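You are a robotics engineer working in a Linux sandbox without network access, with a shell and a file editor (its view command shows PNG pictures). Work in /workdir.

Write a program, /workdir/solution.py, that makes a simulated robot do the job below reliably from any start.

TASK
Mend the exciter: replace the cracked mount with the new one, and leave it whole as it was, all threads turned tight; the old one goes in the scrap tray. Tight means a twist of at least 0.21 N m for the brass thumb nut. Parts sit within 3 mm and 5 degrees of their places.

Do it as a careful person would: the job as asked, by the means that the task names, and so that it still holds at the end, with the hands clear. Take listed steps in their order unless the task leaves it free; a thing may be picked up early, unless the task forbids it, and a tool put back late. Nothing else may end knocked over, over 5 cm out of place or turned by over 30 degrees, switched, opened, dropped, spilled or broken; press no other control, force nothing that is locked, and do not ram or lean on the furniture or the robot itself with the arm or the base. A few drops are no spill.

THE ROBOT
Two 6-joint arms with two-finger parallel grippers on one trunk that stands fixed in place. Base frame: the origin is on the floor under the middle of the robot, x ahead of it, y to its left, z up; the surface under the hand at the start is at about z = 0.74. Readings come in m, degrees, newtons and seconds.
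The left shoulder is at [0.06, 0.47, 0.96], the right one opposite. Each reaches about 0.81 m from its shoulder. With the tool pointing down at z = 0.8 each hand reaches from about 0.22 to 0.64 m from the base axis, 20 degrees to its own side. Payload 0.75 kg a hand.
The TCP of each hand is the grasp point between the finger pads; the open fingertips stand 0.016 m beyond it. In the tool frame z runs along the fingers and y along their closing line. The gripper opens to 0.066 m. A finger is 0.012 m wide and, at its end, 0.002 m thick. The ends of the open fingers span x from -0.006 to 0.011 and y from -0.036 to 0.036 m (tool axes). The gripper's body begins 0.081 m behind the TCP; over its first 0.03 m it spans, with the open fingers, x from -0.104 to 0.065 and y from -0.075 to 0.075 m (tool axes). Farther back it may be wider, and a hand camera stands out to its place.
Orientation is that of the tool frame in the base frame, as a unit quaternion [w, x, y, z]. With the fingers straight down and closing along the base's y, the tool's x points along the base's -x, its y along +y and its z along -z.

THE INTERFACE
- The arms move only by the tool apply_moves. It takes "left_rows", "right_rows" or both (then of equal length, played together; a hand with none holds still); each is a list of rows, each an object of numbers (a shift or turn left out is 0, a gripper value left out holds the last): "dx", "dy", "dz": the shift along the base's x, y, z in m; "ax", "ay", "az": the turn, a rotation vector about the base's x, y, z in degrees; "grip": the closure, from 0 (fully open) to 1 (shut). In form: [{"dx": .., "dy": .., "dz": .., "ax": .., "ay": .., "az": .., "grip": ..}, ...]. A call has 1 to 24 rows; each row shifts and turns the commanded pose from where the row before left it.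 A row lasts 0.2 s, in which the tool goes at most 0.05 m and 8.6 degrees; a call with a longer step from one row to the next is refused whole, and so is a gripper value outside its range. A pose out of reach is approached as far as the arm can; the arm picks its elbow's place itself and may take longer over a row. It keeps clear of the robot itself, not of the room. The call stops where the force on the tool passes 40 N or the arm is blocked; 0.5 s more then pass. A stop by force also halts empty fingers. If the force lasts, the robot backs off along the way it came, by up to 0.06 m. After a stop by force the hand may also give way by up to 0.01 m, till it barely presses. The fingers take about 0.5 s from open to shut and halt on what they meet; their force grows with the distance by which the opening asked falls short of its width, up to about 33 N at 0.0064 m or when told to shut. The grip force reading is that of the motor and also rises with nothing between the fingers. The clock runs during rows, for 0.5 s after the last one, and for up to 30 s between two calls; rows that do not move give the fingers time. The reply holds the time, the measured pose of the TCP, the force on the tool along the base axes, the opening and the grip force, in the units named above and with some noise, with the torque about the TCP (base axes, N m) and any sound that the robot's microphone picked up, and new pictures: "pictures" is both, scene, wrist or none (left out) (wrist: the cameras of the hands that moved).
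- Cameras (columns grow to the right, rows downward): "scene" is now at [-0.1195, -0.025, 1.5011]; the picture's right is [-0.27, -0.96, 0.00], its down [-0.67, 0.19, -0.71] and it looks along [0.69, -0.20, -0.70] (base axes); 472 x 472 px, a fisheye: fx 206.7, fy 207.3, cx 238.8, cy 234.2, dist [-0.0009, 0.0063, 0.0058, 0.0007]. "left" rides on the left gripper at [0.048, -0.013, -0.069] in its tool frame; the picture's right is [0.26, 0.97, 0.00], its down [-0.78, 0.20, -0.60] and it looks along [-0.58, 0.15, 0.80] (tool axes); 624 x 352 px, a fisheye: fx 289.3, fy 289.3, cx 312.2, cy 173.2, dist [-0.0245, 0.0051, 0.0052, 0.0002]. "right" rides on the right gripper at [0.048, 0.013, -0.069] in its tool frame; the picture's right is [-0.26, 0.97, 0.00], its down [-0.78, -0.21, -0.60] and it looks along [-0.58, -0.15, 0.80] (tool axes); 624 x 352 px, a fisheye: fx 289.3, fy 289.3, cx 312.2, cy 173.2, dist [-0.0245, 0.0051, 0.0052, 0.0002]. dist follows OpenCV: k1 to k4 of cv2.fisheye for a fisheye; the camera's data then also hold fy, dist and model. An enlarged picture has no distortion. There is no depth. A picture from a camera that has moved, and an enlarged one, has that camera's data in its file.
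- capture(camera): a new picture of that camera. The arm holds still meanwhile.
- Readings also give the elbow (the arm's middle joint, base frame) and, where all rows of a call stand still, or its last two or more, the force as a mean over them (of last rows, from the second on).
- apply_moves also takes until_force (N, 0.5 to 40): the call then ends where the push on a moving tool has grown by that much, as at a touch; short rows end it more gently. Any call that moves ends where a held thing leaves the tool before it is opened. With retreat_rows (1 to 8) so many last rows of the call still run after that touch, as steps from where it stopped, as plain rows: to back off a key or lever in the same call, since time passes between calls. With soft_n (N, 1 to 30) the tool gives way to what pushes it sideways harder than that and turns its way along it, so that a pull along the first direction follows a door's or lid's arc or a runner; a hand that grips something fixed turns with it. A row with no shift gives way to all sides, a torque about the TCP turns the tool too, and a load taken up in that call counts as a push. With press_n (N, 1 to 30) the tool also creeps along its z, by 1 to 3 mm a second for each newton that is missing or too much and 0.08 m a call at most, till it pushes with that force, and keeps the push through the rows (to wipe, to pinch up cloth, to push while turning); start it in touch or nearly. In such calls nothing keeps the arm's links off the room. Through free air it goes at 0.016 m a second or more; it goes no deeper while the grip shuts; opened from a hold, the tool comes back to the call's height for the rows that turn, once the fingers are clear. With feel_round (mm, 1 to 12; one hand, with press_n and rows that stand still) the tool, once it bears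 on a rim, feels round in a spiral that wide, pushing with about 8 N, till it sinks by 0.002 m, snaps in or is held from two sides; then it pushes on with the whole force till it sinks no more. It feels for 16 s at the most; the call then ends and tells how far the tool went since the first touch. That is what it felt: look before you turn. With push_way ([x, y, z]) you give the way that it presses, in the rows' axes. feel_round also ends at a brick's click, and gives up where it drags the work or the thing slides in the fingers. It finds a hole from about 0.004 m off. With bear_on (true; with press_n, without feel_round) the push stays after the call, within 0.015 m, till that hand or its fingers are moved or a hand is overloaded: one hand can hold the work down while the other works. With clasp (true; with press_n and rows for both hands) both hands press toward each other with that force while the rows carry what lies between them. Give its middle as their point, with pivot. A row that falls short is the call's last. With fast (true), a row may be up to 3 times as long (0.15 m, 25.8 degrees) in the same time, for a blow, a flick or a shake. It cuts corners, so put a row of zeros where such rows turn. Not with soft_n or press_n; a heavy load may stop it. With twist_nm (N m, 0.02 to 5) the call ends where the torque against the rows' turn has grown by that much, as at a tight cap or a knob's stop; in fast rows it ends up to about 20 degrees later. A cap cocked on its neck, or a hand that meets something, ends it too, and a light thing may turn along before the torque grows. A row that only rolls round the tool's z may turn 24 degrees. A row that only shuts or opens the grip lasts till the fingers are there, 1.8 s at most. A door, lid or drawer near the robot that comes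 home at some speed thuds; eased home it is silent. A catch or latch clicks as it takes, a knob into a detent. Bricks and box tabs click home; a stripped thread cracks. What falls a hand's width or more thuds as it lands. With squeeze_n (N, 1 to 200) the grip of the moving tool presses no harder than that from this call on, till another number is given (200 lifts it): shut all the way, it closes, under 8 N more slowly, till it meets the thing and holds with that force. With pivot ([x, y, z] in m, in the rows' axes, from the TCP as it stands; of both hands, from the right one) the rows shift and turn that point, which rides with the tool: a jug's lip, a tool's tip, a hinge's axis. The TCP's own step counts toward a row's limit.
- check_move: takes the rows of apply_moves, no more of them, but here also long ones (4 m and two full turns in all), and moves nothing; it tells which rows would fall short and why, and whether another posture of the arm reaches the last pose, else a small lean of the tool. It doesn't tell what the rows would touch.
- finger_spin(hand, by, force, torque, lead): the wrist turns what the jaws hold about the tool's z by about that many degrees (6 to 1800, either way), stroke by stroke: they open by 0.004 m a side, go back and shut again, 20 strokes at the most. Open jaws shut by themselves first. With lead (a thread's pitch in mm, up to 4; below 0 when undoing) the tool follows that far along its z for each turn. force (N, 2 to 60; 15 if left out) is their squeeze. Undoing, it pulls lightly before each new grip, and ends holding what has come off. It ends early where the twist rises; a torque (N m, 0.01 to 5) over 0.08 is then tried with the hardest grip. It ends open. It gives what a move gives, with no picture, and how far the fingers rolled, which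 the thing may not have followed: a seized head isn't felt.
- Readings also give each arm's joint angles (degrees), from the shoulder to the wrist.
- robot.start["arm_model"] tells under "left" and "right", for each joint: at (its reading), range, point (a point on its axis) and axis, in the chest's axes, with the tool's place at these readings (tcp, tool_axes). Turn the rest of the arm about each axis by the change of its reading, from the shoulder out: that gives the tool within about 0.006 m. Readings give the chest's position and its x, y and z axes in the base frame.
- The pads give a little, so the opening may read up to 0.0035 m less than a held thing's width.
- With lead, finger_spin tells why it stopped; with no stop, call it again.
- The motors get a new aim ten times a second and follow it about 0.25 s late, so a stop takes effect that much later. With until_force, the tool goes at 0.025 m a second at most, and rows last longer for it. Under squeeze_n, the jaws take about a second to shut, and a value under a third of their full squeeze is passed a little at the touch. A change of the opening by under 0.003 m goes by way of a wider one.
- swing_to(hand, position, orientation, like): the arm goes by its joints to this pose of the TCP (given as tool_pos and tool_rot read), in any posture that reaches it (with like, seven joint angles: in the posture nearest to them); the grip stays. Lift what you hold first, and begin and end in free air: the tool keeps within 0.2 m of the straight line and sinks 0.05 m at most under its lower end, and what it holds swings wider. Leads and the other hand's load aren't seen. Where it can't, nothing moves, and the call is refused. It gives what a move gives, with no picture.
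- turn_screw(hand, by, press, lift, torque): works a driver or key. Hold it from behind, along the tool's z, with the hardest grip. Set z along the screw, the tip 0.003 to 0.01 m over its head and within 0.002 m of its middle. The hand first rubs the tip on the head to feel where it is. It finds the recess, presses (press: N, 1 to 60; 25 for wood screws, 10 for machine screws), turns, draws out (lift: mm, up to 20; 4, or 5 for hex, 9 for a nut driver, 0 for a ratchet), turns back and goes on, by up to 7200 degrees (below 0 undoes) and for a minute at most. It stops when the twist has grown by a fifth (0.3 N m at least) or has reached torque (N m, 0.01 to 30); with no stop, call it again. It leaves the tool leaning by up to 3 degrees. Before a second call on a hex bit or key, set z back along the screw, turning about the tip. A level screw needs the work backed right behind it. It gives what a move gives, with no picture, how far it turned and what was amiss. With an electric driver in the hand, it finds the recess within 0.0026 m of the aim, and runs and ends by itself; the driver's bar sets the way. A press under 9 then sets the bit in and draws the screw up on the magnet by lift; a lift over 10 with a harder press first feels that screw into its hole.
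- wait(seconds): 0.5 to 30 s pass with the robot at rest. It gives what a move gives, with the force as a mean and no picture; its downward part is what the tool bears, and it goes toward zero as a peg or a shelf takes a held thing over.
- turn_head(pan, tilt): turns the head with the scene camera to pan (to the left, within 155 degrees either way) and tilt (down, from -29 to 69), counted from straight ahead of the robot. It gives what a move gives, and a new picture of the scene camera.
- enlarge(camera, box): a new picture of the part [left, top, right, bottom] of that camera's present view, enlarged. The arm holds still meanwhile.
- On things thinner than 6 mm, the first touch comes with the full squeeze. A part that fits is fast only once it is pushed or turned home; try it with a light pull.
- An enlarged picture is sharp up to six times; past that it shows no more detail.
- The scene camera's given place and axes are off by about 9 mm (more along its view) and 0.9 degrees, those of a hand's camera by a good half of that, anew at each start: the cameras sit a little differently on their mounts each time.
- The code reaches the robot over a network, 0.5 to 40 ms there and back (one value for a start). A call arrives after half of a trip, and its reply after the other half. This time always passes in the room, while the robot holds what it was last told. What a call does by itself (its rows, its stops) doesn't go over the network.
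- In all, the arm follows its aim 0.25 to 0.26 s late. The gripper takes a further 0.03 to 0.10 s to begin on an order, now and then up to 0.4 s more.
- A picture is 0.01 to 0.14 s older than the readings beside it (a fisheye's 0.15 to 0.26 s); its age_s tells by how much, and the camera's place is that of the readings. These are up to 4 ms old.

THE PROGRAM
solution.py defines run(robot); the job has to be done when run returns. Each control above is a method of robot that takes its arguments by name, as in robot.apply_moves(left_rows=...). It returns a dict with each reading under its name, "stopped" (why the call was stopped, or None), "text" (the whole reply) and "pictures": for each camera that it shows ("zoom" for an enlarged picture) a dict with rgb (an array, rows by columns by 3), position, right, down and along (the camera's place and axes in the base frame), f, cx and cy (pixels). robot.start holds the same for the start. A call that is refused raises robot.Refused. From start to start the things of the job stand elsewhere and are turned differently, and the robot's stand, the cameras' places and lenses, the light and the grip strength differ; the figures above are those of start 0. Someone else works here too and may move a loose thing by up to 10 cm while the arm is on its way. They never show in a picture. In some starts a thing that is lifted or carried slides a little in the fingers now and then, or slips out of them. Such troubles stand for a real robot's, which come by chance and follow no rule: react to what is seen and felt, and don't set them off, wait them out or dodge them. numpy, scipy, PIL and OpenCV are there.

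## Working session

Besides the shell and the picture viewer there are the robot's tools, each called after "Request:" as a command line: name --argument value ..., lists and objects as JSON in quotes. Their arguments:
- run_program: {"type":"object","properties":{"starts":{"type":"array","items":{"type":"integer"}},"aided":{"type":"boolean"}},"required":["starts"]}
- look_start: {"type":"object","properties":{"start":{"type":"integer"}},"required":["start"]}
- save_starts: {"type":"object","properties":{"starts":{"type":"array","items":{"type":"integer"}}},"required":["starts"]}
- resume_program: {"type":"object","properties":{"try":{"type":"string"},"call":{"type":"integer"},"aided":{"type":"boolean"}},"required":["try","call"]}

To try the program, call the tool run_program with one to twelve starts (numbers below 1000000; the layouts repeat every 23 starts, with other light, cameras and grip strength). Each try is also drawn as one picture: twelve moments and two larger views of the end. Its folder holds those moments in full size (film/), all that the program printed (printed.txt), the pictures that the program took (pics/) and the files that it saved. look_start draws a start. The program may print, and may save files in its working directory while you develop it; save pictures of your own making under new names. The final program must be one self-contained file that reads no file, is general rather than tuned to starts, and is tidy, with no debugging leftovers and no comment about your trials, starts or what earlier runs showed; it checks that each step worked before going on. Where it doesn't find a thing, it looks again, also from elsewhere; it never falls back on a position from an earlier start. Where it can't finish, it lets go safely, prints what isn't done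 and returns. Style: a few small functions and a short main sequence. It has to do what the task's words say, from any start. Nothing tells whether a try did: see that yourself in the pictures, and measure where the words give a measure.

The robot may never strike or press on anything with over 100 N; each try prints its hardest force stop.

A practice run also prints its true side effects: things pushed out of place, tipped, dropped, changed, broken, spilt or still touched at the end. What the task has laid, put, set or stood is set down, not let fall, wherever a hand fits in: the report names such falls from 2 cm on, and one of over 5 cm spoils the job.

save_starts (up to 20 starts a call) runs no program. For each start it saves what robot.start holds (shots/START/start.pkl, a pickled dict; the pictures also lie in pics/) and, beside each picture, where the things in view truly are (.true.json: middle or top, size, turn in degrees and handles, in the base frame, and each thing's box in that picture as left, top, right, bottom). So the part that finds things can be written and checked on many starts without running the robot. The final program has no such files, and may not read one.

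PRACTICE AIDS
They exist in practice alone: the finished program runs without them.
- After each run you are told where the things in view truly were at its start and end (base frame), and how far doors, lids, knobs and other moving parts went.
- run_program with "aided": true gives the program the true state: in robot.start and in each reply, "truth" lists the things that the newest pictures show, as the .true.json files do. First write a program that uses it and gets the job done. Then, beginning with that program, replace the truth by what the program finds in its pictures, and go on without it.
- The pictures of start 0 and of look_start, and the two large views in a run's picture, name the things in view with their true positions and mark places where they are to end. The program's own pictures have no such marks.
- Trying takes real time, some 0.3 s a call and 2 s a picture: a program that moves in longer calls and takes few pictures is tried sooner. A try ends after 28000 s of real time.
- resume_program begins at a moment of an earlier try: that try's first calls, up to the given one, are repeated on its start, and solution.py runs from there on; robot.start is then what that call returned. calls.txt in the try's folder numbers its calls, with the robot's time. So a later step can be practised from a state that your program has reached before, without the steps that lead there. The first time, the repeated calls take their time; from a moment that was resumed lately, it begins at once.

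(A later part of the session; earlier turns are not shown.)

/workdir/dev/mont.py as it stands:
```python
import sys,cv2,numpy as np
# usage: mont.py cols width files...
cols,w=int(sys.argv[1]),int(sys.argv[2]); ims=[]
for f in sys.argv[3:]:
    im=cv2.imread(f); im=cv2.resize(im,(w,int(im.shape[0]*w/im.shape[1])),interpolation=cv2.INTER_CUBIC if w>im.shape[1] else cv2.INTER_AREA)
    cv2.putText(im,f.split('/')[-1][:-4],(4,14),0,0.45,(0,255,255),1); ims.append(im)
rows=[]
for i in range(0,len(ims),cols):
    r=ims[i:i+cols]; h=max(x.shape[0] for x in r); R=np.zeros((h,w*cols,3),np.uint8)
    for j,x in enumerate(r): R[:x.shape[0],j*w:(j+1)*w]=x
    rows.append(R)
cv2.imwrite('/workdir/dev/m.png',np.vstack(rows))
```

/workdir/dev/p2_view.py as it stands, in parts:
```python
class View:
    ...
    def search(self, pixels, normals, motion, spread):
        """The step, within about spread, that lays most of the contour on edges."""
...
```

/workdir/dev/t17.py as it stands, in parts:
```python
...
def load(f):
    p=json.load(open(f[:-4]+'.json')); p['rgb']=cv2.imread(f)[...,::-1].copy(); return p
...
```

```bash
cd /workdir/runs/036_start4; python ../../dev/mont.py 2 624 s078* s081* s082* s083* s084* s085*; python - <<'E'
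import pickle, numpy as np
L=pickle.load(open('log.pkl','rb')); last=None
for i,(n,kw,r) in enumerate(L):
    if r.get('clock',0)<940: continue
    T={t['name']:t for t in r.get('truth') or []}
    s=' '.join('%s %s y%.0f t%s'%(k[:7],(np.array(T[k]['centre'])*1e3).astype(int),T[k]['yaw'],T[k]['tilt']) for k in ('exciter bed','motor platform') if k in T)
    if s!=last: print(i,n[:5],r['clock'],s,r['left_contact_force'])
    last=s
E
```

```text
439 apply 941.9 exciter [498  16 791] y-91 t0 motor p [592 187 863] y-76 t8 [11.7, -4.7, -12.2]
440 apply 942.6 exciter [498  16 791] y-91 t0 motor p [592 187 864] y-76 t8 [13.1, -5.3, -12.7]
441 apply 943.3 exciter [498  16 791] y-91 t0 motor p [592 187 864] y-76 t7 [9.5, -3.8, -12.6]
442 apply 946.6 exciter [498  16 791] y-91 t0 motor p [590 189 876] y-76 t8 [3.9, -1.7, -10.7]
443 swing 947.4 exciter [498  16 791] y-91 t0 motor p [590 189 877] y-76 t8 [4.2, -1.3, -5.7]
444 apply 950.2 exciter [498  16 791] y-91 t0 motor p [544 102 887] y-83 t7 [-0.1, 0.3, -7.4]
445 apply 951.9 exciter [498  16 791] y-91 t0 motor p [544 102 885] y-83 t7 [2.2, 0.1, -3.6]
446 apply 952.8 exciter [498  16 791] y-91 t0 motor p [545 102 885] y-83 t6 [8.6, -4.0, -1.9]
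447 apply 956.7 exciter [498  16 791] y-91 t0 motor p [500  15 892] y-91 t1 [0.2, -0.5, -3.5]
448 apply 958.9 exciter [498  16 791] y-91 t0 motor p [501  12 879] y-91 t2 [3.0, -3.5, -3.0]
450 apply 962.1 exciter [498  16 791] y-91 t0 motor p [500  12 869] y-91 t2 [10.3, -8.6, -2.8]
451 apply 963.0 exciter [498  16 791] y-91 t0 motor p [499  13 866] y-91 t1 [0.7, -1.1, -5.9]
453 apply 964.8 exciter [498  16 791] y-91 t0 motor p [499  13 862] y-91 t1 [10.0, -7.7, -2.4]
454 apply 965.8 exciter [498  16 791] y-91 t0 motor p [499  13 859] y-91 t2 [15.5, -12.0, -1.1]
455 apply 966.7 exciter [498  16 791] y-91 t0 motor p [498  13 859] y-91 t1 [18.7, -14.4, -0.2]
457 apply 968.6 exciter [498  16 791] y-91 t0 motor p [498  14 859] y-91 t1 [16.2, -13.1, -1.5]
459 apply 970.4 exciter [498  16 791] y-91 t0 motor p [498  13 859] y-91 t1 [18.8, -13.4, 0.7]
460 apply 971.3 exciter [498  16 791] y-91 t0 motor p [497  16 857] y-91 t1 [8.5, -8.4, -4.4]
461 apply 972.3 exciter [498  16 791] y-91 t0 motor p [497  14 856] y-91 t1 [2.5, -1.7, -5.0]
462 apply 973.2 exciter [498  16 791] y-91 t0 motor p [497  15 856] y-91 t1 [10.8, -7.3, -2.4]
463 apply 974.1 exciter [498  16 791] y-91 t0 motor p [497  15 855] y-91 t1 [5.4, -4.5, -4.8]
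464 apply 975.0 exciter [498  16 791] y-91 t0 motor p [498  14 853] y-91 t2 [7.7, -4.9, -3.7]
467 apply 980.5 exciter [500  13 791] y-91 t0 motor p [502  12 840] y-91 t3 [-5.8, 8.5, 13.4]
468 apply 981.2 exciter [501  13 791] y-91 t0 motor p [502  12 840] y-91 t3 [-7.1, 8.2, 13.2]
469 apply 984.7 exciter [502  12 791] y-91 t0 motor p [504  11 840] y-91 t3 [5.6, -0.3, 11.6]
470 apply 985.4 exciter [502  12 791] y-91 t0 motor p [504  10 840] y-91 t3 [3.2, 1.2, 10.4]
471 apply 988.8 exciter [502  11 791] y-91 t0 motor p [504  10 840] y-91 t1 [1.4, 3.2, 11.4]
474 apply 997.0 exciter [503  11 791] y-91 t0 motor p [503  11 882] y-91 t4 [-3.4, 1.4, -9.6]
475 swing 997.8 exciter [503  11 791] y-91 t0 motor p [504  11 882] y-91 t4 [0.7, -1.4, -6.7]
476 apply 1001.5 exciter [503  11 791] y-91 t0 motor p [596 183 879] y-76 t13 [24.1, -9.5, -3.9]
477 apply 1004.1 exciter [503  11 791] y-91 t0 motor p [603 180 818] y-76 t6 [2.0, -0.6, -0.1]
479 apply 1008.2 exciter [503  11 791] y-91 t0 motor p [601 178 780] y-75 t0 [9.4, -3.8, -4.6]
480 apply 1008.9 exciter [503  11 791] y-91 t0 motor p [602 178 780] y-75 t0 [2.5, -0.6, -2.5]
481 apply 1010.1 exciter [503  11 791] y-91 t0 motor p [601 178 779] y-75 t0 [3.7, -1.1, -1.8]
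495 apply 1034.7 exciter [503  11 791] y-91 t0 motor p [602 178 780] y-75 t0 [-9.8, 3.8, 3.9]
496 apply 1037.4 exciter [503  11 791] y-91 t0 motor p [592 185 820] y-75 t6 [1.6, -2.3, -4.7]
497 apply 1038.2 exciter [503  11 791] y-91 t0 motor p [591 185 820] y-75 t7 [-12.8, 5.4, -5.3]
498 apply 1040.6 exciter [503  11 791] y-91 t0 motor p [591 185 820] y-75 t6 [-9.5, 3.7, -4.3]
```

View /workdir/dev/m.png

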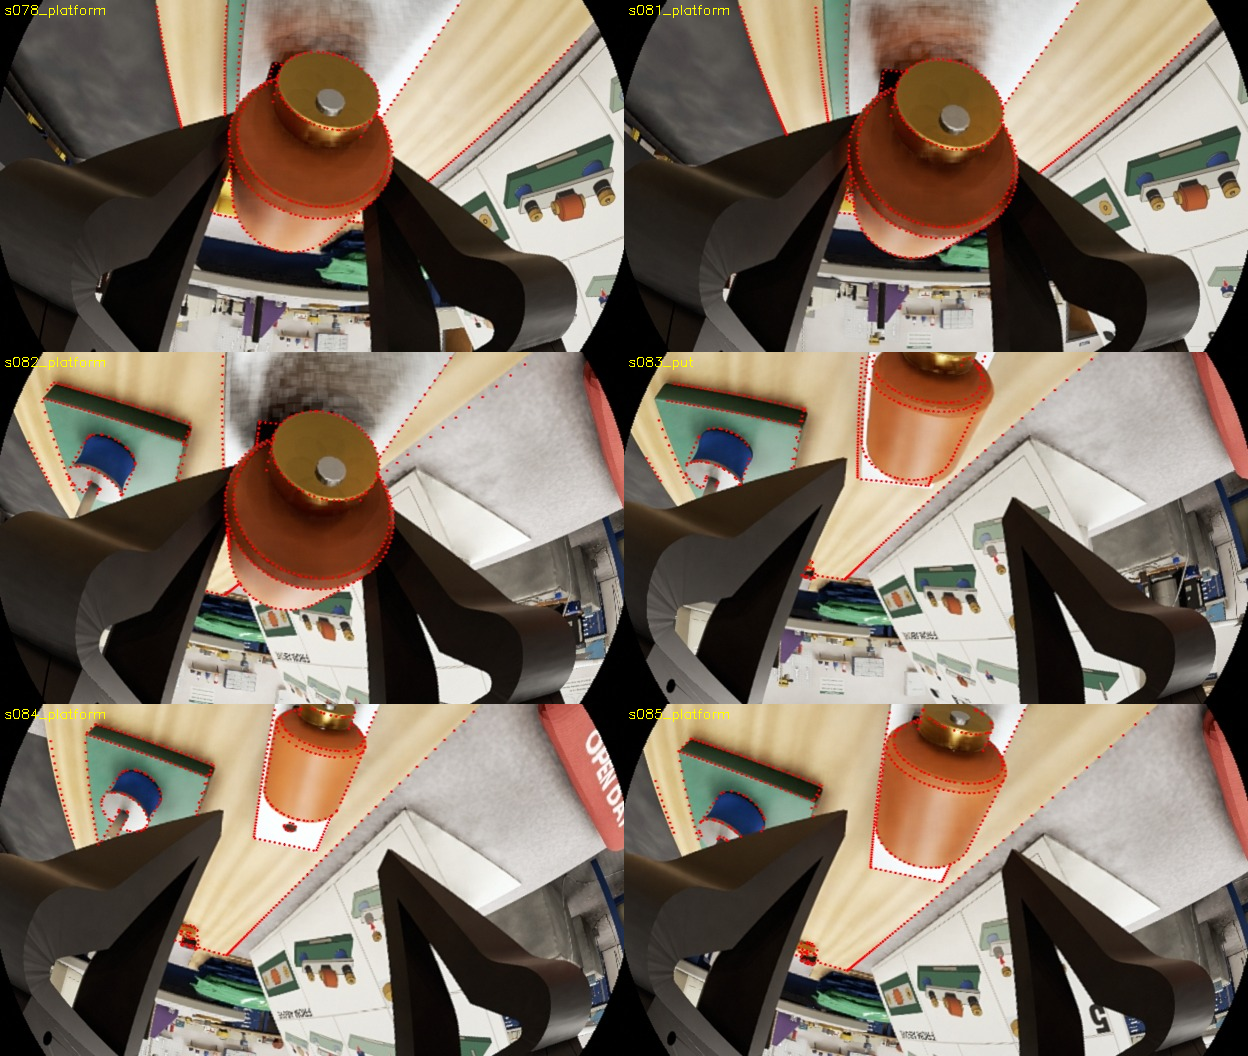

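```bash
cd /workdir/runs; awk '/STEP 16/{f=1} f' 036_start19/notes.txt | sed -E 's/ sag .*miss/ miss/' | head -62 | cut -c1-170; python - <<'E'
import pickle, numpy as np
L=pickle.load(open('036_start19/log.pkl','rb')); last=None; n=0
t0=float([l for l in open('036_start19/notes.txt') if l.startswith('CHECKPOINT 15')][0].split()[-1])
for i,(nm,kw,r) in enumerate(L):
    if r.get('clock',0)<t0+35: continue
    T=r.get('truth') or []; bed=[t for t in T if t['name']=='exciter bed']
    if not bed: continue
    b=bed[0]; a=np.radians(b['yaw']); stud=np.array(b['centre'][:2])+0.078*np.array([np.cos(a),np.sin(a)])
    B=[t for t in T if t['name']=='top bush' and t['centre'][2]>.82]
    s=str([( ((np.array(t['centre'])-[*stud,.8385])*1e3).round(1).tolist(),t['tilt']) for t in B])+str(b['yaw'])
    if s!=last and B: print(i,r['clock'],s); n+=1
    last=s
    if n>22: break
E
```

```text
STEP 16 put on the right bush
PLAN right bush [2.5 -79.7 79.6] 6.77 right 20 82.74 42.83
   mv l S short [0.0 -0.1 -0.0 -0.1 0.0 0.1] ways [0.0 -1.0] dq [0.1 -5.9] q3 42 miss [-0.0 0.1 0.8 -0.5 -0.7 0.1] 
   mv l - short [-0.1 -0.0 -0.3 0.1 0.2 0.3] ways [-1.0 1.0] dq [-68.7 75.0] q3 117 miss [0.7 -0.3 1.7 -0.2 -0.1 0.4] 
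   mv r - short [-0.0 -0.2 0.0 0.2 -0.2 0.2] ways [1.0 -1.0] dq [58.2 -44.5] q3 74 miss [0.9 0.6 2.0 0.4 -0.2 -0.4] 
   mv r - short [0.1 -0.2 0.2 0.3 -0.3 -0.3] ways [1.0 1.0] dq [5.0 2.8] q3 77 miss [-0.3 1.1 0.9 0.3 -0.2 0.1] 
look right [0.6 0.4 -0.0 -0.1 -0.4 -0.2] 0.59
  locate right bush [-1.0 -0.8 -0.1 0.0 -0.0 -0.0] -> [2.2 -149.0 -0.0] 0.94
  shot 102
   mv r - short [-0.0 0.2 -0.3 0.1 0.5 -0.0] ways [1.0 -1.0] dq [3.4 -0.7] q3 76 miss [-1.0 0.1 -0.6 -0.1 0.5 0.1] 
look right [0.1 0.2 -0.1 -0.0 -0.1 -0.1] 0.64
  locate right bush [0.1 0.1 0.1 0.0 -0.0 -0.0] -> [2.3 -148.9 0.0] 0.88
  shot 103
   settle 0 [-1.0 -0.1 -18.4 -0.1 0.5 0.0]
   mv r - short [-0.0 -0.0 0.0 0.2 0.1 0.0] ways [1.0 -1.0] dq [2.1 -0.2] q3 76 miss [-0.5 -0.0 -0.0 0.1 0.2 -0.1] 
   settle 0 [-0.5 -0.0 -0.0 0.1 0.2 -0.1]
at r tip [2.9 -148.9 5.0] z [2.7 19.4] F [-8.7 -5.0 3.0] Tz 0.01 gap 44.80 0.10 q6 -63.7 t 1367.6 
shut r tip [2.7 -147.7 4.5] z [2.6 19.6] F [-10.1 -6.8 3.0] Tz -0.09 gap 28.70 32.90 q6 -64.0 t 1369.0 
   mv r - short [0.0 -0.0 -0.1 0.3 0.2 -0.3] ways [-1.0 -1.0] dq [-10.1 -4.0] q3 72 miss [-0.6 1.2 1.0 0.2 0.1 0.2] 
lifted r tip [3.3 -148.8 113.8] z [2.8 19.4] F [1.5 0.9 -5.8] Tz -0.08 gap 28.70 32.90 q6 -57.8 t 1373.1 
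look right [0.3 -0.3 0.7 -0.1 0.0 0.2] 0.70
  locate right bush [0.6 0.7 -0.1 0.4 -0.0 -0.0] -> [3.4 -149.5 109.9] 0.86
  shot 104
   mv r - short [0.1 -0.1 -0.1 -0.1 -0.0 0.2] ways [1.0 -1.0] dq [5.0 -8.8] q3 63 miss [-0.1 1.0 1.8 0.2 -0.2 -0.1] 
   mv r S short [-0.0 -0.1 0.0 0.1 -0.1 -0.5] ways [0.0 1.0] dq [0.1 1.4] q3 64 miss [0.2 0.3 0.7 -0.4 0.2 0.4] 
look right [0.6 1.4 -0.3 -0.0 -0.0 0.3] 0.71
  locate bed [-0.3 -0.2 0.2 0.0 -0.0 0.3] -> [4.3 -1.8 0.9] 0.68
  locate right bush [0.1 0.1 -0.2 -0.0 0.0 0.0] -> [2.9 -78.4 100.4] 0.75
  shot 105
   mv r S short [0.1 0.1 0.3 0.0 -0.4 0.2] ways [0.0 1.0] dq [-0.1 2.9] q3 68 miss [-1.1 0.3 -2.7 -1.0 1.3 -0.2] 
look right [0.3 0.2 -0.2 -0.0 0.0 -0.0] 0.74
  locate bed [-0.1 -0.0 0.1 -0.0 -0.0 0.0] -> [4.2 -1.8 1.0] 0.69
  locate right bush [-0.0 -0.0 0.0 -0.1 0.0 0.0] -> [4.4 -79.8 88.1] 0.74
  shot 106
   settle 4 [0.3 -0.5 -0.2 -1.4 1.2 -0.1]
  WHERE [0.1 1.0 4.3] [-1.6 -1.3] 1.53 F [4.6 3.3 -0.8] gap 28.70 1390.40
   feel 0 [-0.5 -1.1 -1.3 1.5 -1.7 0.1] [0.0 0.0] [8.4 6.4 4.2]
   feel 1 [-0.6 -1.3 -1.4 2.0 -1.8 -0.4] [-0.0 0.0] [5.5 5.8 2.1]
   feel 2 [-0.8 -1.5 -1.4 2.1 -2.2 -0.2] [0.0 -0.0] [12.7 10.3 4.0]
   feel 3 [-0.9 -1.5 -1.4 1.9 -2.4 -0.0] [0.2 0.2] [8.4 6.0 2.8]
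   feel 4 [-1.3 -1.4 -1.3 2.1 -2.5 0.2] [-0.5 -0.1] [10.7 9.0 4.3]
   feel 5 [-1.4 -1.5 -1.5 2.6 -2.6 -0.0] [0.6 -0.4] [6.7 6.6 3.4]
   feel 6 [-1.6 -1.7 -1.6 2.9 -3.0 -0.2] [-0.3 1.0] [11.3 8.4 4.0]
   feel 7 [-1.8 -1.9 -1.5 2.9 -3.2 0.1] [-0.6 -1.1] [10.9 10.6 5.0]
   feel 8 [-1.9 -2.0 -1.7 3.4 -3.7 0.0] [1.4 0.5] [6.7 6.2 6.8]
   feel 9 [-2.1 -2.2 -1.7 3.6 -4.0 -0.1] [-1.6 0.7] [10.4 7.8 3.9]
   feel 10 [-2.3 -2.3 -1.7 3.8 -4.3 -0.1] [0.8 -1.8] [9.0 9.9 3.4]
   feel 11 [-2.2 -2.1 -1.8 4.3 -4.7 -0.1] [0.6 1.9] [7.3 4.4 3.6]
   feel 12 [-2.4 -2.2 -1.9 4.7 -5.2 -0.2] [-1.7 -1.0] [10.6 9.6 3.8]
   feel 13 [-2.3 -2.3 -2.0 5.3 -5.6 0.4] [2.0 -0.4] [6.5 7.9 3.9]
look right [-0.1 -0.2 0.3 -0.0 0.2 -0.0] 0.73
  locate bed [0.0 0.1 -0.1 0.0 -0.0 0.0] -> [4.3 -1.7 0.9] 0.68
  locate right bush [0.0 0.0 0.0 0.1 -0.1 0.0] -> [2.0 -80.6 78.8] 0.81
  shot 107
  WHERE [-0.5 -0.7 -1.0] [-5.9 -5.4] 1.55 F [6.5 7.5 3.8] gap 28.70 1404.40
   mv r - short [0.0 0.1 -0.1 0.2 0.1 -0.1] ways [-1.0 -1.0] dq [-2.7 -1.6] q3 75 miss [-0.2 0.4 -0.3 0.1 0.1 0.0] 
   mv r - short [0.0 -0.0 -0.1 0.1 0.1 0.0] ways [1.0 -1.0] dq [5.4 -11.8] q3 64 miss [-0.4 0.2 0.5 0.0 0.1 -0.0] 
   mv r S short [-0.0 0.0 -0.1 -0.2 -0.1 -0.1] ways [0.0 1.0] dq [-0.0 1.7] q3 65 miss [1.0 -0.2 0.4 -0.6 0.2 0.2] 
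look right [0.1 0.2 -0.1 0.0 0.0 0.0] 0.74
  locate bed [-0.0 -0.0 0.0 0.0 -0.0 0.0] -> [4.2 -1.7 1.0] 0.70
  locate right bush [0.0 0.0 -0.0 0.1 -0.0 -0.0] -> [1.8 -79.4 101.2] 0.77
  shot 108
676 1378.6 [([0.7, -0.0, 28.5], 1)]-92.0
677 1380.1 [([-0.3, 1.0, 21.5], 0)]-92.0
679 1384.3 [([0.7, -1.0, 9.5], 1)]-92.0
680 1385.1 [([0.7, -1.0, 8.5], 1)]-92.0
681 1387.6 [([-1.3, 1.0, 6.5], 2)]-92.0
682 1388.5 [([-0.3, -2.0, 5.5], 1)]-92.0
683 1389.4 [([0.7, -0.0, 5.5], 2)]-92.0
684 1390.4 [([-1.3, -0.0, 4.5], 2)]-92.0
685 1391.3 [([-1.3, -1.0, -0.5], 2)]-92.0
686 1392.3 [([-1.3, -1.0, -0.5], 3)]-92.0
687 1393.2 [([-1.3, -2.0, -0.5], 3)]-92.0
690 1396.1 [([-1.3, -2.0, -0.5], 4)]-92.0
691 1397.0 [([-2.3, -2.0, -0.5], 4)]-92.0
693 1398.9 [([-2.3, -2.0, -0.5], 5)]-92.0
695 1400.8 [([-2.3, -2.0, -0.5], 6)]-92.0
697 1402.7 [([-2.3, -2.0, -0.5], 7)]-92.0
698 1403.7 [([-2.3, -2.0, -0.5], 8)]-92.0
700 1408.3 [([-1.3, -2.0, 30.5], 8)]-92.0
701 1409.1 [([-2.3, -2.0, 31.5], 8)]-92.0
702 1411.2 [([-0.3, -1.0, 29.5], 0)]-92.0
703 1412.8 [([-1.3, -0.0, 22.5], 0)]-92.0
705 1416.8 [([-0.3, -1.0, 6.5], 0)]-92.0
707 1419.9 [([-1.3, -1.0, -0.5], 1)]-92.0
```

```bash
cd /workdir/runs; cat > ../dev/feels.py <<'E'
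import re,glob,sys,numpy as np
rows=[]
for d in sys.argv[1:]:
    seq=None
    for l in open(d+'/notes.txt'):
        v=[np.array(x.split(),float) for x in re.findall(r'\[([-\d. ]+)\]',l)]
        if l.startswith('PLAN'): m=re.search(r'PLAN (?:\S+ )?(\S+) \[.*\] \S+ (\S+) (\S+) \S+ (\S+)',l); kind,side,head=m[1],m[2],float(m[4])
        if l.startswith('  WHERE'):
            if seq and len(seq)>1:
                b=np.radians(-45 if side=='left' else 45) if kind=='platform' else np.radians(head); R=np.array([[np.cos(b),np.sin(b)],[-np.sin(b),np.cos(b)]])
                f=[np.r_[R@x[:2],x[2]] for x in seq[1:]]; k=next((i for i,x in enumerate(f) if x[2]<0.7),0)
                rows.append((kind,d[9:],len(f),R@seq[0][:2],f[k],np.r_[R@v[0][:2],v[0][2]],k)); seq=None
            else: seq=[v[0]]
        if l.startswith('   feel') and seq: seq.append(v[0])
np.set_printoptions(precision=1,suppress=True,floatmode='fixed')
for kind in ('mount','bush','nut','platform'):
    for name,sel in (('quick',lambda r:r[2]-r[6]<=3),('slow',lambda r:r[2]-r[6]>3 and r[5][2]<-2.5),('fail',lambda r:r[5][2]>=-2.5)):
        S=[r for r in rows if r[0]==kind and sel(r)]
        if S: print(kind,name,len(S),*[f'{n} {np.mean([r[i] for r in S],0)}+-{np.std([r[i] for r in S],0)}' for n,i in (('pre',3),('land',4),('end',5))])
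for r in rows:
    if r[5][2]>=-2.5: print(*r)
E
python ../dev/feels.py 034_* 035_* 036_*
```

```text
mount quick 13 pre [0.2 0.0]+-[0.7 0.5] land [-1.5  0.0 -1.3]+-[0.9 0.4 0.9] end [-1.3 -0.1 -4.7]+-[0.4 0.3 1.0]
mount slow 2 pre [0.1 0.2]+-[0.4 0.2] land [-0.8  0.7  0.0]+-[0.1 0.0 0.1] end [-1.2  0.2 -5.2]+-[0.0 0.1 1.6]
bush quick 21 pre [0.2 0.1]+-[0.5 0.3] land [-0.9 -0.1 -1.3]+-[0.3 0.4 0.9] end [-1.0 -0.0 -4.5]+-[0.3 0.4 0.7]
bush slow 6 pre [ 0.0 -0.2]+-[0.6 0.2] land [-0.7 -0.5 -0.5]+-[0.3 0.5 0.6] end [-0.6  0.0 -4.3]+-[0.6 0.4 0.4]
bush fail 6 pre [-0.2  0.1]+-[0.6 0.5] land [-1.2  0.1 -0.7]+-[0.4 0.4 0.3] end [-1.2 -0.1 -0.7]+-[0.4 0.1 0.2]
nut quick 15 pre [ 0.0 -0.0]+-[0.6 0.4] land [-1.0  0.2 -2.0]+-[0.7 0.3 1.1] end [-0.9  0.2 -4.9]+-[0.5 0.3 1.2]
nut slow 11 pre [ 0.1 -0.1]+-[0.6 0.4] land [-1.0  0.0 -0.7]+-[0.7 0.6 0.8] end [-0.5  0.1 -4.5]+-[0.6 0.3 0.7]
nut fail 15 pre [-0.0 -0.2]+-[0.4 0.4] land [-1.0  0.0 -0.7]+-[0.6 0.6 0.5] end [-0.8 -0.0 -1.1]+-[0.7 0.3 0.6]
platform quick 17 pre [-0.2  0.3]+-[1.3 0.4] land [-1.1 -0.0 -1.4]+-[0.8 0.6 1.5] end [-1.8  0.2 -5.3]+-[0.9 0.5 1.6]
platform slow 1 pre [ 1.1 -0.2]+-[0.0 0.0] land [-2.7  0.8 -0.2]+-[0.0 0.0 0.0] end [-0.8  1.0 -4.4]+-[0.0 0.0 0.0]
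platform fail 1 pre [-3.2  0.8]+-[0.0 0.0] land [-1.5 -0.9  0.2]+-[0.0 0.0 0.0] end [ 0.2 -0.9 -0.7]+-[0.0 0.0 0.0]
platform 0 14 [-3.2  0.8] [-1.5 -0.9  0.2] [ 0.2 -0.9 -0.7] 12
nut 0 14 [-0.2 -0.4] [-0.6  0.0 -0.6] [-0.1  0.6 -1.5] 0
nut 0 14 [ 0.3 -1.1] [-0.3  1.9 -0.6] [-0.9  0.1 -0.4] 0
nut 14 14 [-0.6 -0.2] [-0.9  0.0 -1.1] [-0.7  0.1 -1.2] 0
nut 14 14 [ 0.9 -0.1] [-2.1 -0.4 -1.5] [ 0.4  0.4 -2.2] 0
bush 19 14 [0.8 0.7] [-1.1 -0.5 -1.3] [-0.8 -0.2 -1.0] 0
bush 19 14 [-0.5 -0.6] [-1.1 -0.3 -0.8] [-0.8 -0.1 -0.8] 0
bush 19 14 [-0.4  0.6] [-0.6  0.2 -0.4] [-1.8 -0.2 -0.7] 0
bush 19 14 [0.6 0.2] [-0.9  0.8 -0.6] [-1.3  0.1 -0.7] 0
bush 19 14 [-0.8 -0.2] [-1.7  0.2 -0.6] [-1.5  0.2 -0.5] 0
bush 19 14 [-0.6 -0.3] [-1.8  0.2 -0.6] [-0.9 -0.1 -0.5] 2
nut 19 14 [-0.3 -0.0] [-1.8 -0.4 -0.9] [ 0.6 -0.0 -1.3] 1
nut 19 14 [-0.3 -0.2] [-1.3 -0.2 -0.8] [-1.5 -0.1 -0.6] 1
nut 19 14 [-0.1  0.1] [-0.6  0.3 -0.3] [-0.8  0.3 -1.0] 0
nut 19 14 [ 0.4 -0.5] [-0.0  0.6  0.4] [-1.3 -0.3 -0.8] 0
nut 19 14 [ 0.7 -0.4] [-0.3 -0.3  0.2] [-0.8 -0.2 -1.0] 0
nut 19 14 [-0.4 -0.2] [-0.2 -0.2 -1.1] [-0.8 -0.2 -0.8] 0
nut 19 14 [ 0.3 -0.3] [-0.7 -0.5 -1.1] [-1.8 -0.3 -0.9] 0
nut 19 14 [-0.6  0.4] [-1.4  0.3 -1.1] [-1.0 -0.5 -0.9] 0
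nut 19 14 [-0.1 -0.3] [-1.6 -0.3 -1.0] [-1.4 -0.2 -0.9] 0
nut 19 14 [-0.4  0.3] [-1.0 -0.3 -0.7] [-2.0 -0.5 -0.6] 0
nut 19 13 [0.1 0.4] [-1.9  0.1 -0.7] [-0.1 -0.0 -2.5] 1
```

```bash
cd /workdir/runs; awk '/STEP 8/{f=1} /STEP 9/{f=0} f' 036_start1/notes.txt | grep -v '   mv' | awk '/seek/{if ($4>b){b=$4;l=$0}; next} {if(l)print l; l="";b=0; print}' | grep -v shot | sed -n '8,75p' | cut -c1-130; python - <<'E'
import pickle, numpy as np
L=pickle.load(open('036_start1/log.pkl','rb')); last=None; n=0
for i,(n,kw,r) in enumerate(L):
    T={t['name']:t for t in r.get('truth') or []}
    s=' '.join('%s %s y%.0f t%s'%(k[:7],(np.array(T[k]['centre'])*1e3).astype(int),T[k]['yaw'],T[k]['tilt']) for k in ('motor platform',) if k in T)
    if s!=last and s and 280<i<500: print(i,n[:5],r.get('clock'),s)
    last=s or last
E
```

```text
   settle 0 [0.4 -0.1 -36.6 -0.4 -0.0 -0.1]
   settle 1 [0.3 0.3 1.4 0.0 0.3 0.2]
at l tip [1.9 0.2 61.0] z [-0.4 -32.9] F [9.3 -5.0 -2.7] Tz -0.22 gap 55.70 0.00 q6 -76.5 t 629.8 
shut l tip [1.8 0.4 61.1] z [-0.5 -32.9] F [-4.8 3.3 0.7] Tz 0.06 gap 40.90 32.80 q6 -76.5 t 631.1 
STOPPED stopped in row 8 (left hand): the held thing left the tool; the commanded pose is now the measured one
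TROUBLE take_off the left hand was stopped in row 8 (left hand): the held thing left the tool; the commanded pose is now the measu
  seek platform 0.27 0.46 [22.9 1.7 14.0] 0.00
  seek platform 0.10 0.31 [-35.5 120.9 4.5] 13.02
  seek platform 0.20 0.43 [147.8 -394.6 -12.0] 0.00
  seek platform 0.32 0.45 [23.2 1.9 14.0] 0.00
look left [-1.3 -1.2 0.5 -0.0 -0.1 0.0] 0.81
  seek platform 0.18 0.83 [1.8 0.8 37.2] 0.00
look right [-1.1 0.2 1.7 -0.4 0.0 -0.2] 0.62
  seek platform 0.17 0.43 [16.3 8.5 17.4] 8.59
look left [0.3 -0.4 -0.3 0.1 -0.0 -0.0] 0.68
  seek platform 0.18 0.45 [14.5 -8.7 19.6] 0.00
look right [0.2 0.6 1.0 -0.0 0.1 0.1] 0.76
  seek platform 0.15 0.65 [8.3 7.8 22.4] 9.85
look left [0.1 0.4 0.4 -0.0 -0.0 0.0] 0.69
  seek platform 0.17 0.63 [10.8 -1.7 20.2] 15.11
look right [-0.1 1.4 -0.4 0.0 -0.1 -0.2] 0.84
  seek platform 0.14 0.26 [-56.1 -228.9 4.0] 0.00
look right [0.1 -0.2 -0.4 -0.0 0.1 -0.0] 0.76
  seek platform 0.13 0.25 [41.0 -211.0 -0.0] 0.00
look left [-0.4 -0.2 -0.5 0.0 0.0 -0.0] 0.65
  seek platform 0.21 0.37 [17.4 -7.2 14.0] 0.00
look left [0.2 0.4 -0.3 0.1 -0.0 -0.1] 0.75
  seek platform 0.13 0.48 [-27.1 20.2 14.0] 0.00
look left [-0.0 -0.4 -1.1 0.0 -0.1 0.1] 0.76
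  seek platform 0.11 0.33 [-49.3 302.8 -0.0] 0.00
look right [-0.8 0.0 0.3 0.0 -0.2 -0.0] 0.81
  seek platform 0.12 0.23 [137.2 -316.8 0.0] 0.00
look right [0.2 -0.7 0.4 -0.1 -0.0 -0.0] 0.80
  seek platform 0.15 0.45 [4.1 -19.4 14.0] 0.00
look left [-0.0 -0.2 0.8 -0.0 0.1 -0.0] 0.72
  seek platform 0.26 0.66 [11.3 -0.7 19.5] 13.42
look left [0.3 0.6 -0.1 -0.1 -0.0 -0.0] 0.76
  seek platform 0.16 0.48 [4.8 18.2 14.0] 0.00
look left [-0.1 0.3 -0.3 -0.1 -0.1 -0.1] 0.79
  seek platform 0.11 0.40 [177.1 278.4 10.1] 11.68
TROUBLE take_off the platform is not to be seen
  seek platform 0.27 0.45 [23.0 1.7 14.0] 0.00
  seek platform 0.10 0.37 [173.4 325.3 5.0] 29.10
  seek platform 0.20 0.42 [147.8 -395.1 -12.0] 0.00
  seek platform 0.32 0.45 [23.2 1.9 14.0] 0.00
look left [-0.7 -0.5 0.2 0.0 -0.1 -0.0] 0.81
  seek platform 0.20 0.56 [4.7 -1.1 31.3] 0.00
look right [-0.1 0.8 -0.3 -0.0 -0.0 -0.1] 0.60
  seek platform 0.21 0.44 [16.6 18.6 14.0] 0.00
look left [0.4 -0.2 -0.2 0.0 0.1 0.2] 0.68
  seek platform 0.17 0.41 [22.8 -16.7 16.3] 8.03
look right [0.2 -0.1 0.3 0.0 0.0 0.0] 0.76
  seek platform 0.15 0.60 [7.8 7.3 21.8] 8.84
look left [0.2 0.4 0.4 -0.1 0.1 -0.1] 0.70
  seek platform 0.18 0.66 [10.5 -1.5 20.8] 15.19
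look right [-0.3 0.8 -0.5 -0.0 0.1 -0.1] 0.81
  seek platform 0.14 0.24 [-55.6 -283.2 4.0] 0.00
look right [0.3 -0.3 0.1 -0.0 0.0 0.0] 0.76
  seek platform 0.12 0.28 [-2.4 -157.2 5.6] 0.00
look left [0.3 -0.4 -0.4 0.0 -0.1 0.1] 0.64
  seek platform 0.19 0.47 [10.5 -4.0 22.7] 0.01
look left [-0.2 0.4 -0.5 0.0 0.0 -0.1] 0.74
  seek platform 0.14 0.45 [-26.9 20.2 14.0] 0.00
look left [-0.0 0.0 -0.7 0.1 -0.1 0.0] 0.75
  seek platform 0.09 0.40 [-78.8 177.3 2.2] 9.78
look right [-0.5 -0.2 0.2 0.1 -0.1 -0.0] 0.81
  seek platform 0.14 0.27 [137.9 -315.9 0.0] 0.00
look right [0.0 -0.4 0.2 0.0 0.1 -0.0] 0.80
298 apply 631.1 motor p [496  21 818] y-92 t0
299 apply 633.3 motor p [496  22 817] y-92 t0
```

```bash
cd /workdir/runs; for d in 036_* 035_start10; do echo $d; awk '/STEP 12/{f=1} /STEP 13/{f=0} f' $d/notes.txt | awk '/feel/{g=1} /let|GAUGE|SPOT/{g=0} g' | grep -e '   mv' -e WHERE | sed -E 's/ sag .*miss/ miss/; s/ways \[[^]]*\] //; s/ F \[.*//; s/(miss \[[^]]*\]).*/\1/' | grep -v 'dq \[-[3-9]' | awk '/WHERE/{w=$0; if(m)print m, w; m=""; next} {m=$0}' | tail -n 4 | cut -c4-170; done; cat > ../dev/drift.py <<'E'
import pickle,sys,numpy as np
for d in sys.argv[1:]:
    L=pickle.load(open(d+'/log.pkl','rb')); ck={int(l.split()[1]):int(l.split()[3]) for l in open(d+'/notes.txt') if l.startswith('CHECKPOINT')}
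    def at(i,name):
        for n,kw,r in L[i::-1]:
            for t in r.get('truth') or []:
                if t['name']==name and 'centre' in t: return np.array(t['centre'][:2])*1e3
    b0=at(ck[3],'exciter bed'); t0=at(ck[3],'scrap tray'); s=''; last=b0
    for k in sorted(ck)[3:]:
        b=at(ck[k]-1,'exciter bed')
        if np.abs(b-last).max()>0.5: s+=f' {k}:{(b-last).round().astype(int).tolist()}'
        last=b
    print(d[4:],s,'tray',at(len(L)-1,'scrap tray')-t0)
E
python ../dev/drift.py 036_*
```

```text
036_start1
mv l - short [0.2 0.1 0.6 -0.4 -0.7 0.2] dq [2.0 3.3] q3 53 miss [-1.2 0.4 -5.1 0.4 -0.1 0.2]   WHERE [0.9 -0.6 -39.6] [-0.0 0.0] 0.12
036_start13
mv l - short [0.0 0.3 0.7 0.0 -0.7 0.0] dq [5.7 -5.5] q3 35 miss [-1.1 0.3 -6.4 0.2 0.2 0.1]   WHERE [0.4 0.1 -39.0] [-0.2 -0.1] 0.38
036_start14
mv r - short [0.0 0.2 0.4 0.1 -0.7 0.0] dq [2.5 2.0] q3 42 miss [-0.2 0.2 -4.6 0.1 0.0 -0.1]   WHERE [0.2 -0.3 -40.0] [0.1 -0.1] -0.00
036_start16
mv l - short [0.1 2.2 0.8 -0.2 -1.0 -0.2] dq [-2.2 4.7] q3 53 miss [-4.3 3.6 -27.8 -0.1 -0.7 -0.2]   WHERE [2.2 -3.3 -16.4] [2.0 -0.1] -0.25
mv l - short [-0.0 1.4 0.6 -0.2 -0.7 -0.6] dq [3.1 -2.3] q3 47 miss [-1.7 3.0 -17.9 0.9 0.7 -0.2]   WHERE [0.1 0.7 -26.2] [1.6 -6.6] 0.13
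mv l - short [-0.0 0.9 0.1 0.3 -0.1 -0.2] dq [-0.9 5.3] q3 52 miss [-1.7 0.8 -9.1 -1.4 -2.9 0.1]   WHERE [-0.3 0.9 -35.3] [3.2 -2.7] 0.36
mv l - short [0.2 0.3 0.5 -0.1 -0.6 -0.4] dq [-0.3 1.9] q3 54 miss [-2.0 -0.2 -5.6 -1.1 -3.2 -0.1]   WHERE [-0.3 0.4 -39.0] [3.3 -0.1] 0.03
036_start19
mv l - short [0.1 0.4 0.2 -0.2 -0.5 0.2] dq [3.5 -0.4] q3 48 miss [-0.6 0.0 -5.4 0.3 0.1 0.2]   WHERE [0.3 0.3 -39.7] [-0.3 0.1] -0.11
036_start2
mv r - short [0.1 0.3 0.3 -0.2 -0.5 0.0] dq [1.3 4.3] q3 40 miss [-0.5 -0.3 -5.1 -0.3 -0.0 -0.0]   WHERE [0.3 0.8 -39.8] [-0.5 0.1] -0.05
036_start33
mv l - short [0.0 0.7 -0.2 -0.2 0.0 0.0] dq [2.9 1.4] q3 63 miss [-0.5 0.3 -5.7 0.4 0.3 -0.1]   WHERE [0.7 0.0 -39.6] [-0.7 -0.0] 0.15
036_start4
mv l - short [0.3 2.1 0.5 -0.5 -0.7 -0.2] dq [1.4 0.7] q3 42 miss [-4.5 1.8 -26.1 1.6 1.1 -0.3]   WHERE [0.8 -1.2 -16.7] [2.8 -0.1] 0.20
mv l S short [0.2 2.0 0.9 -0.3 -1.3 -0.7] dq [-2.0 4.4] q3 47 miss [-3.7 2.6 -27.0 0.8 -0.3 -0.4]   WHERE [2.8 -2.5 -17.2] [2.9 0.0] -0.02
mv l S short [0.2 1.9 1.2 -0.3 -1.4 -0.6] dq [-1.9 4.1] q3 51 miss [-4.2 2.9 -27.3 0.5 -0.6 -0.2]   WHERE [3.1 -2.7 -17.4] [1.3 -0.1] 0.01
036_start7
mv r - short [0.1 0.5 0.2 -0.1 -0.5 -0.1] dq [0.9 5.2] q3 59 miss [-0.6 -0.2 -5.7 -0.2 0.1 0.1]   WHERE [0.4 -0.3 -39.6] [0.1 0.5] -0.04
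036_start9
mv r - short [-0.0 0.4 0.3 -0.0 -0.6 -0.3] dq [2.6 1.4] q3 60 miss [0.4 -0.5 -4.9 -0.0 -0.1 0.2]   WHERE [0.8 1.3 -39.7] [0.1 0.0] -0.09
035_start10
mv l - short [0.1 0.5 -0.1 -0.4 -0.1 0.3] dq [2.0 3.7] q3 66 miss [-0.5 0.3 -5.2 0.5 0.2 0.1]   WHERE [0.5 -1.1 -39.6] [-0.2 -0.3] 0.01
start1  4:[0, 1] 6:[2, 0] 15:[1, 0] 16:[-1, -1] 18:[2, 1] tray [3. 2.]
start13  4:[0, 1] 5:[0, -1] 6:[2, 0] 7:[-1, 0] 15:[1, -1] 18:[3, 0] tray [2. 0.]
start14  4:[2, 1] 6:[1, 1] 7:[-1, 0] 10:[0, -1] 14:[-1, 1] 15:[1, 0] 18:[1, 0] tray [4. 2.]
start16  4:[0, 1] 5:[0, -1] 6:[2, 0] 12:[2, -3] 15:[1, 0] 17:[-1, -1] 18:[4, 1] tray [3. 0.]
start19  4:[1, 1] 6:[3, -1] 11:[0, -1] 15:[2, -1] 16:[-1, 0] 17:[0, -1] 18:[1, 1] tray [3. 0.]
start2  4:[1, 1] 5:[0, -1] 6:[3, 0] 15:[1, -1] 18:[1, 1] tray [3. 1.]
start33  4:[1, 0] 6:[2, -1] 10:[-1, 1] 15:[1, -1] tray [3. 1.]
start4  4:[1, 1] 6:[2, -1] 10:[0, 1] tray [3. 0.]
start7  4:[1, 2] 6:[1, -1] 7:[-1, 0] 8:[1, 0] 10:[-1, 0] 18:[3, 1] tray [4. 1.]
start9  4:[2, 1] 6:[0, -1] 10:[-1, 0] 11:[0, 1] 12:[-1, -1] tray [2. 1.]
```

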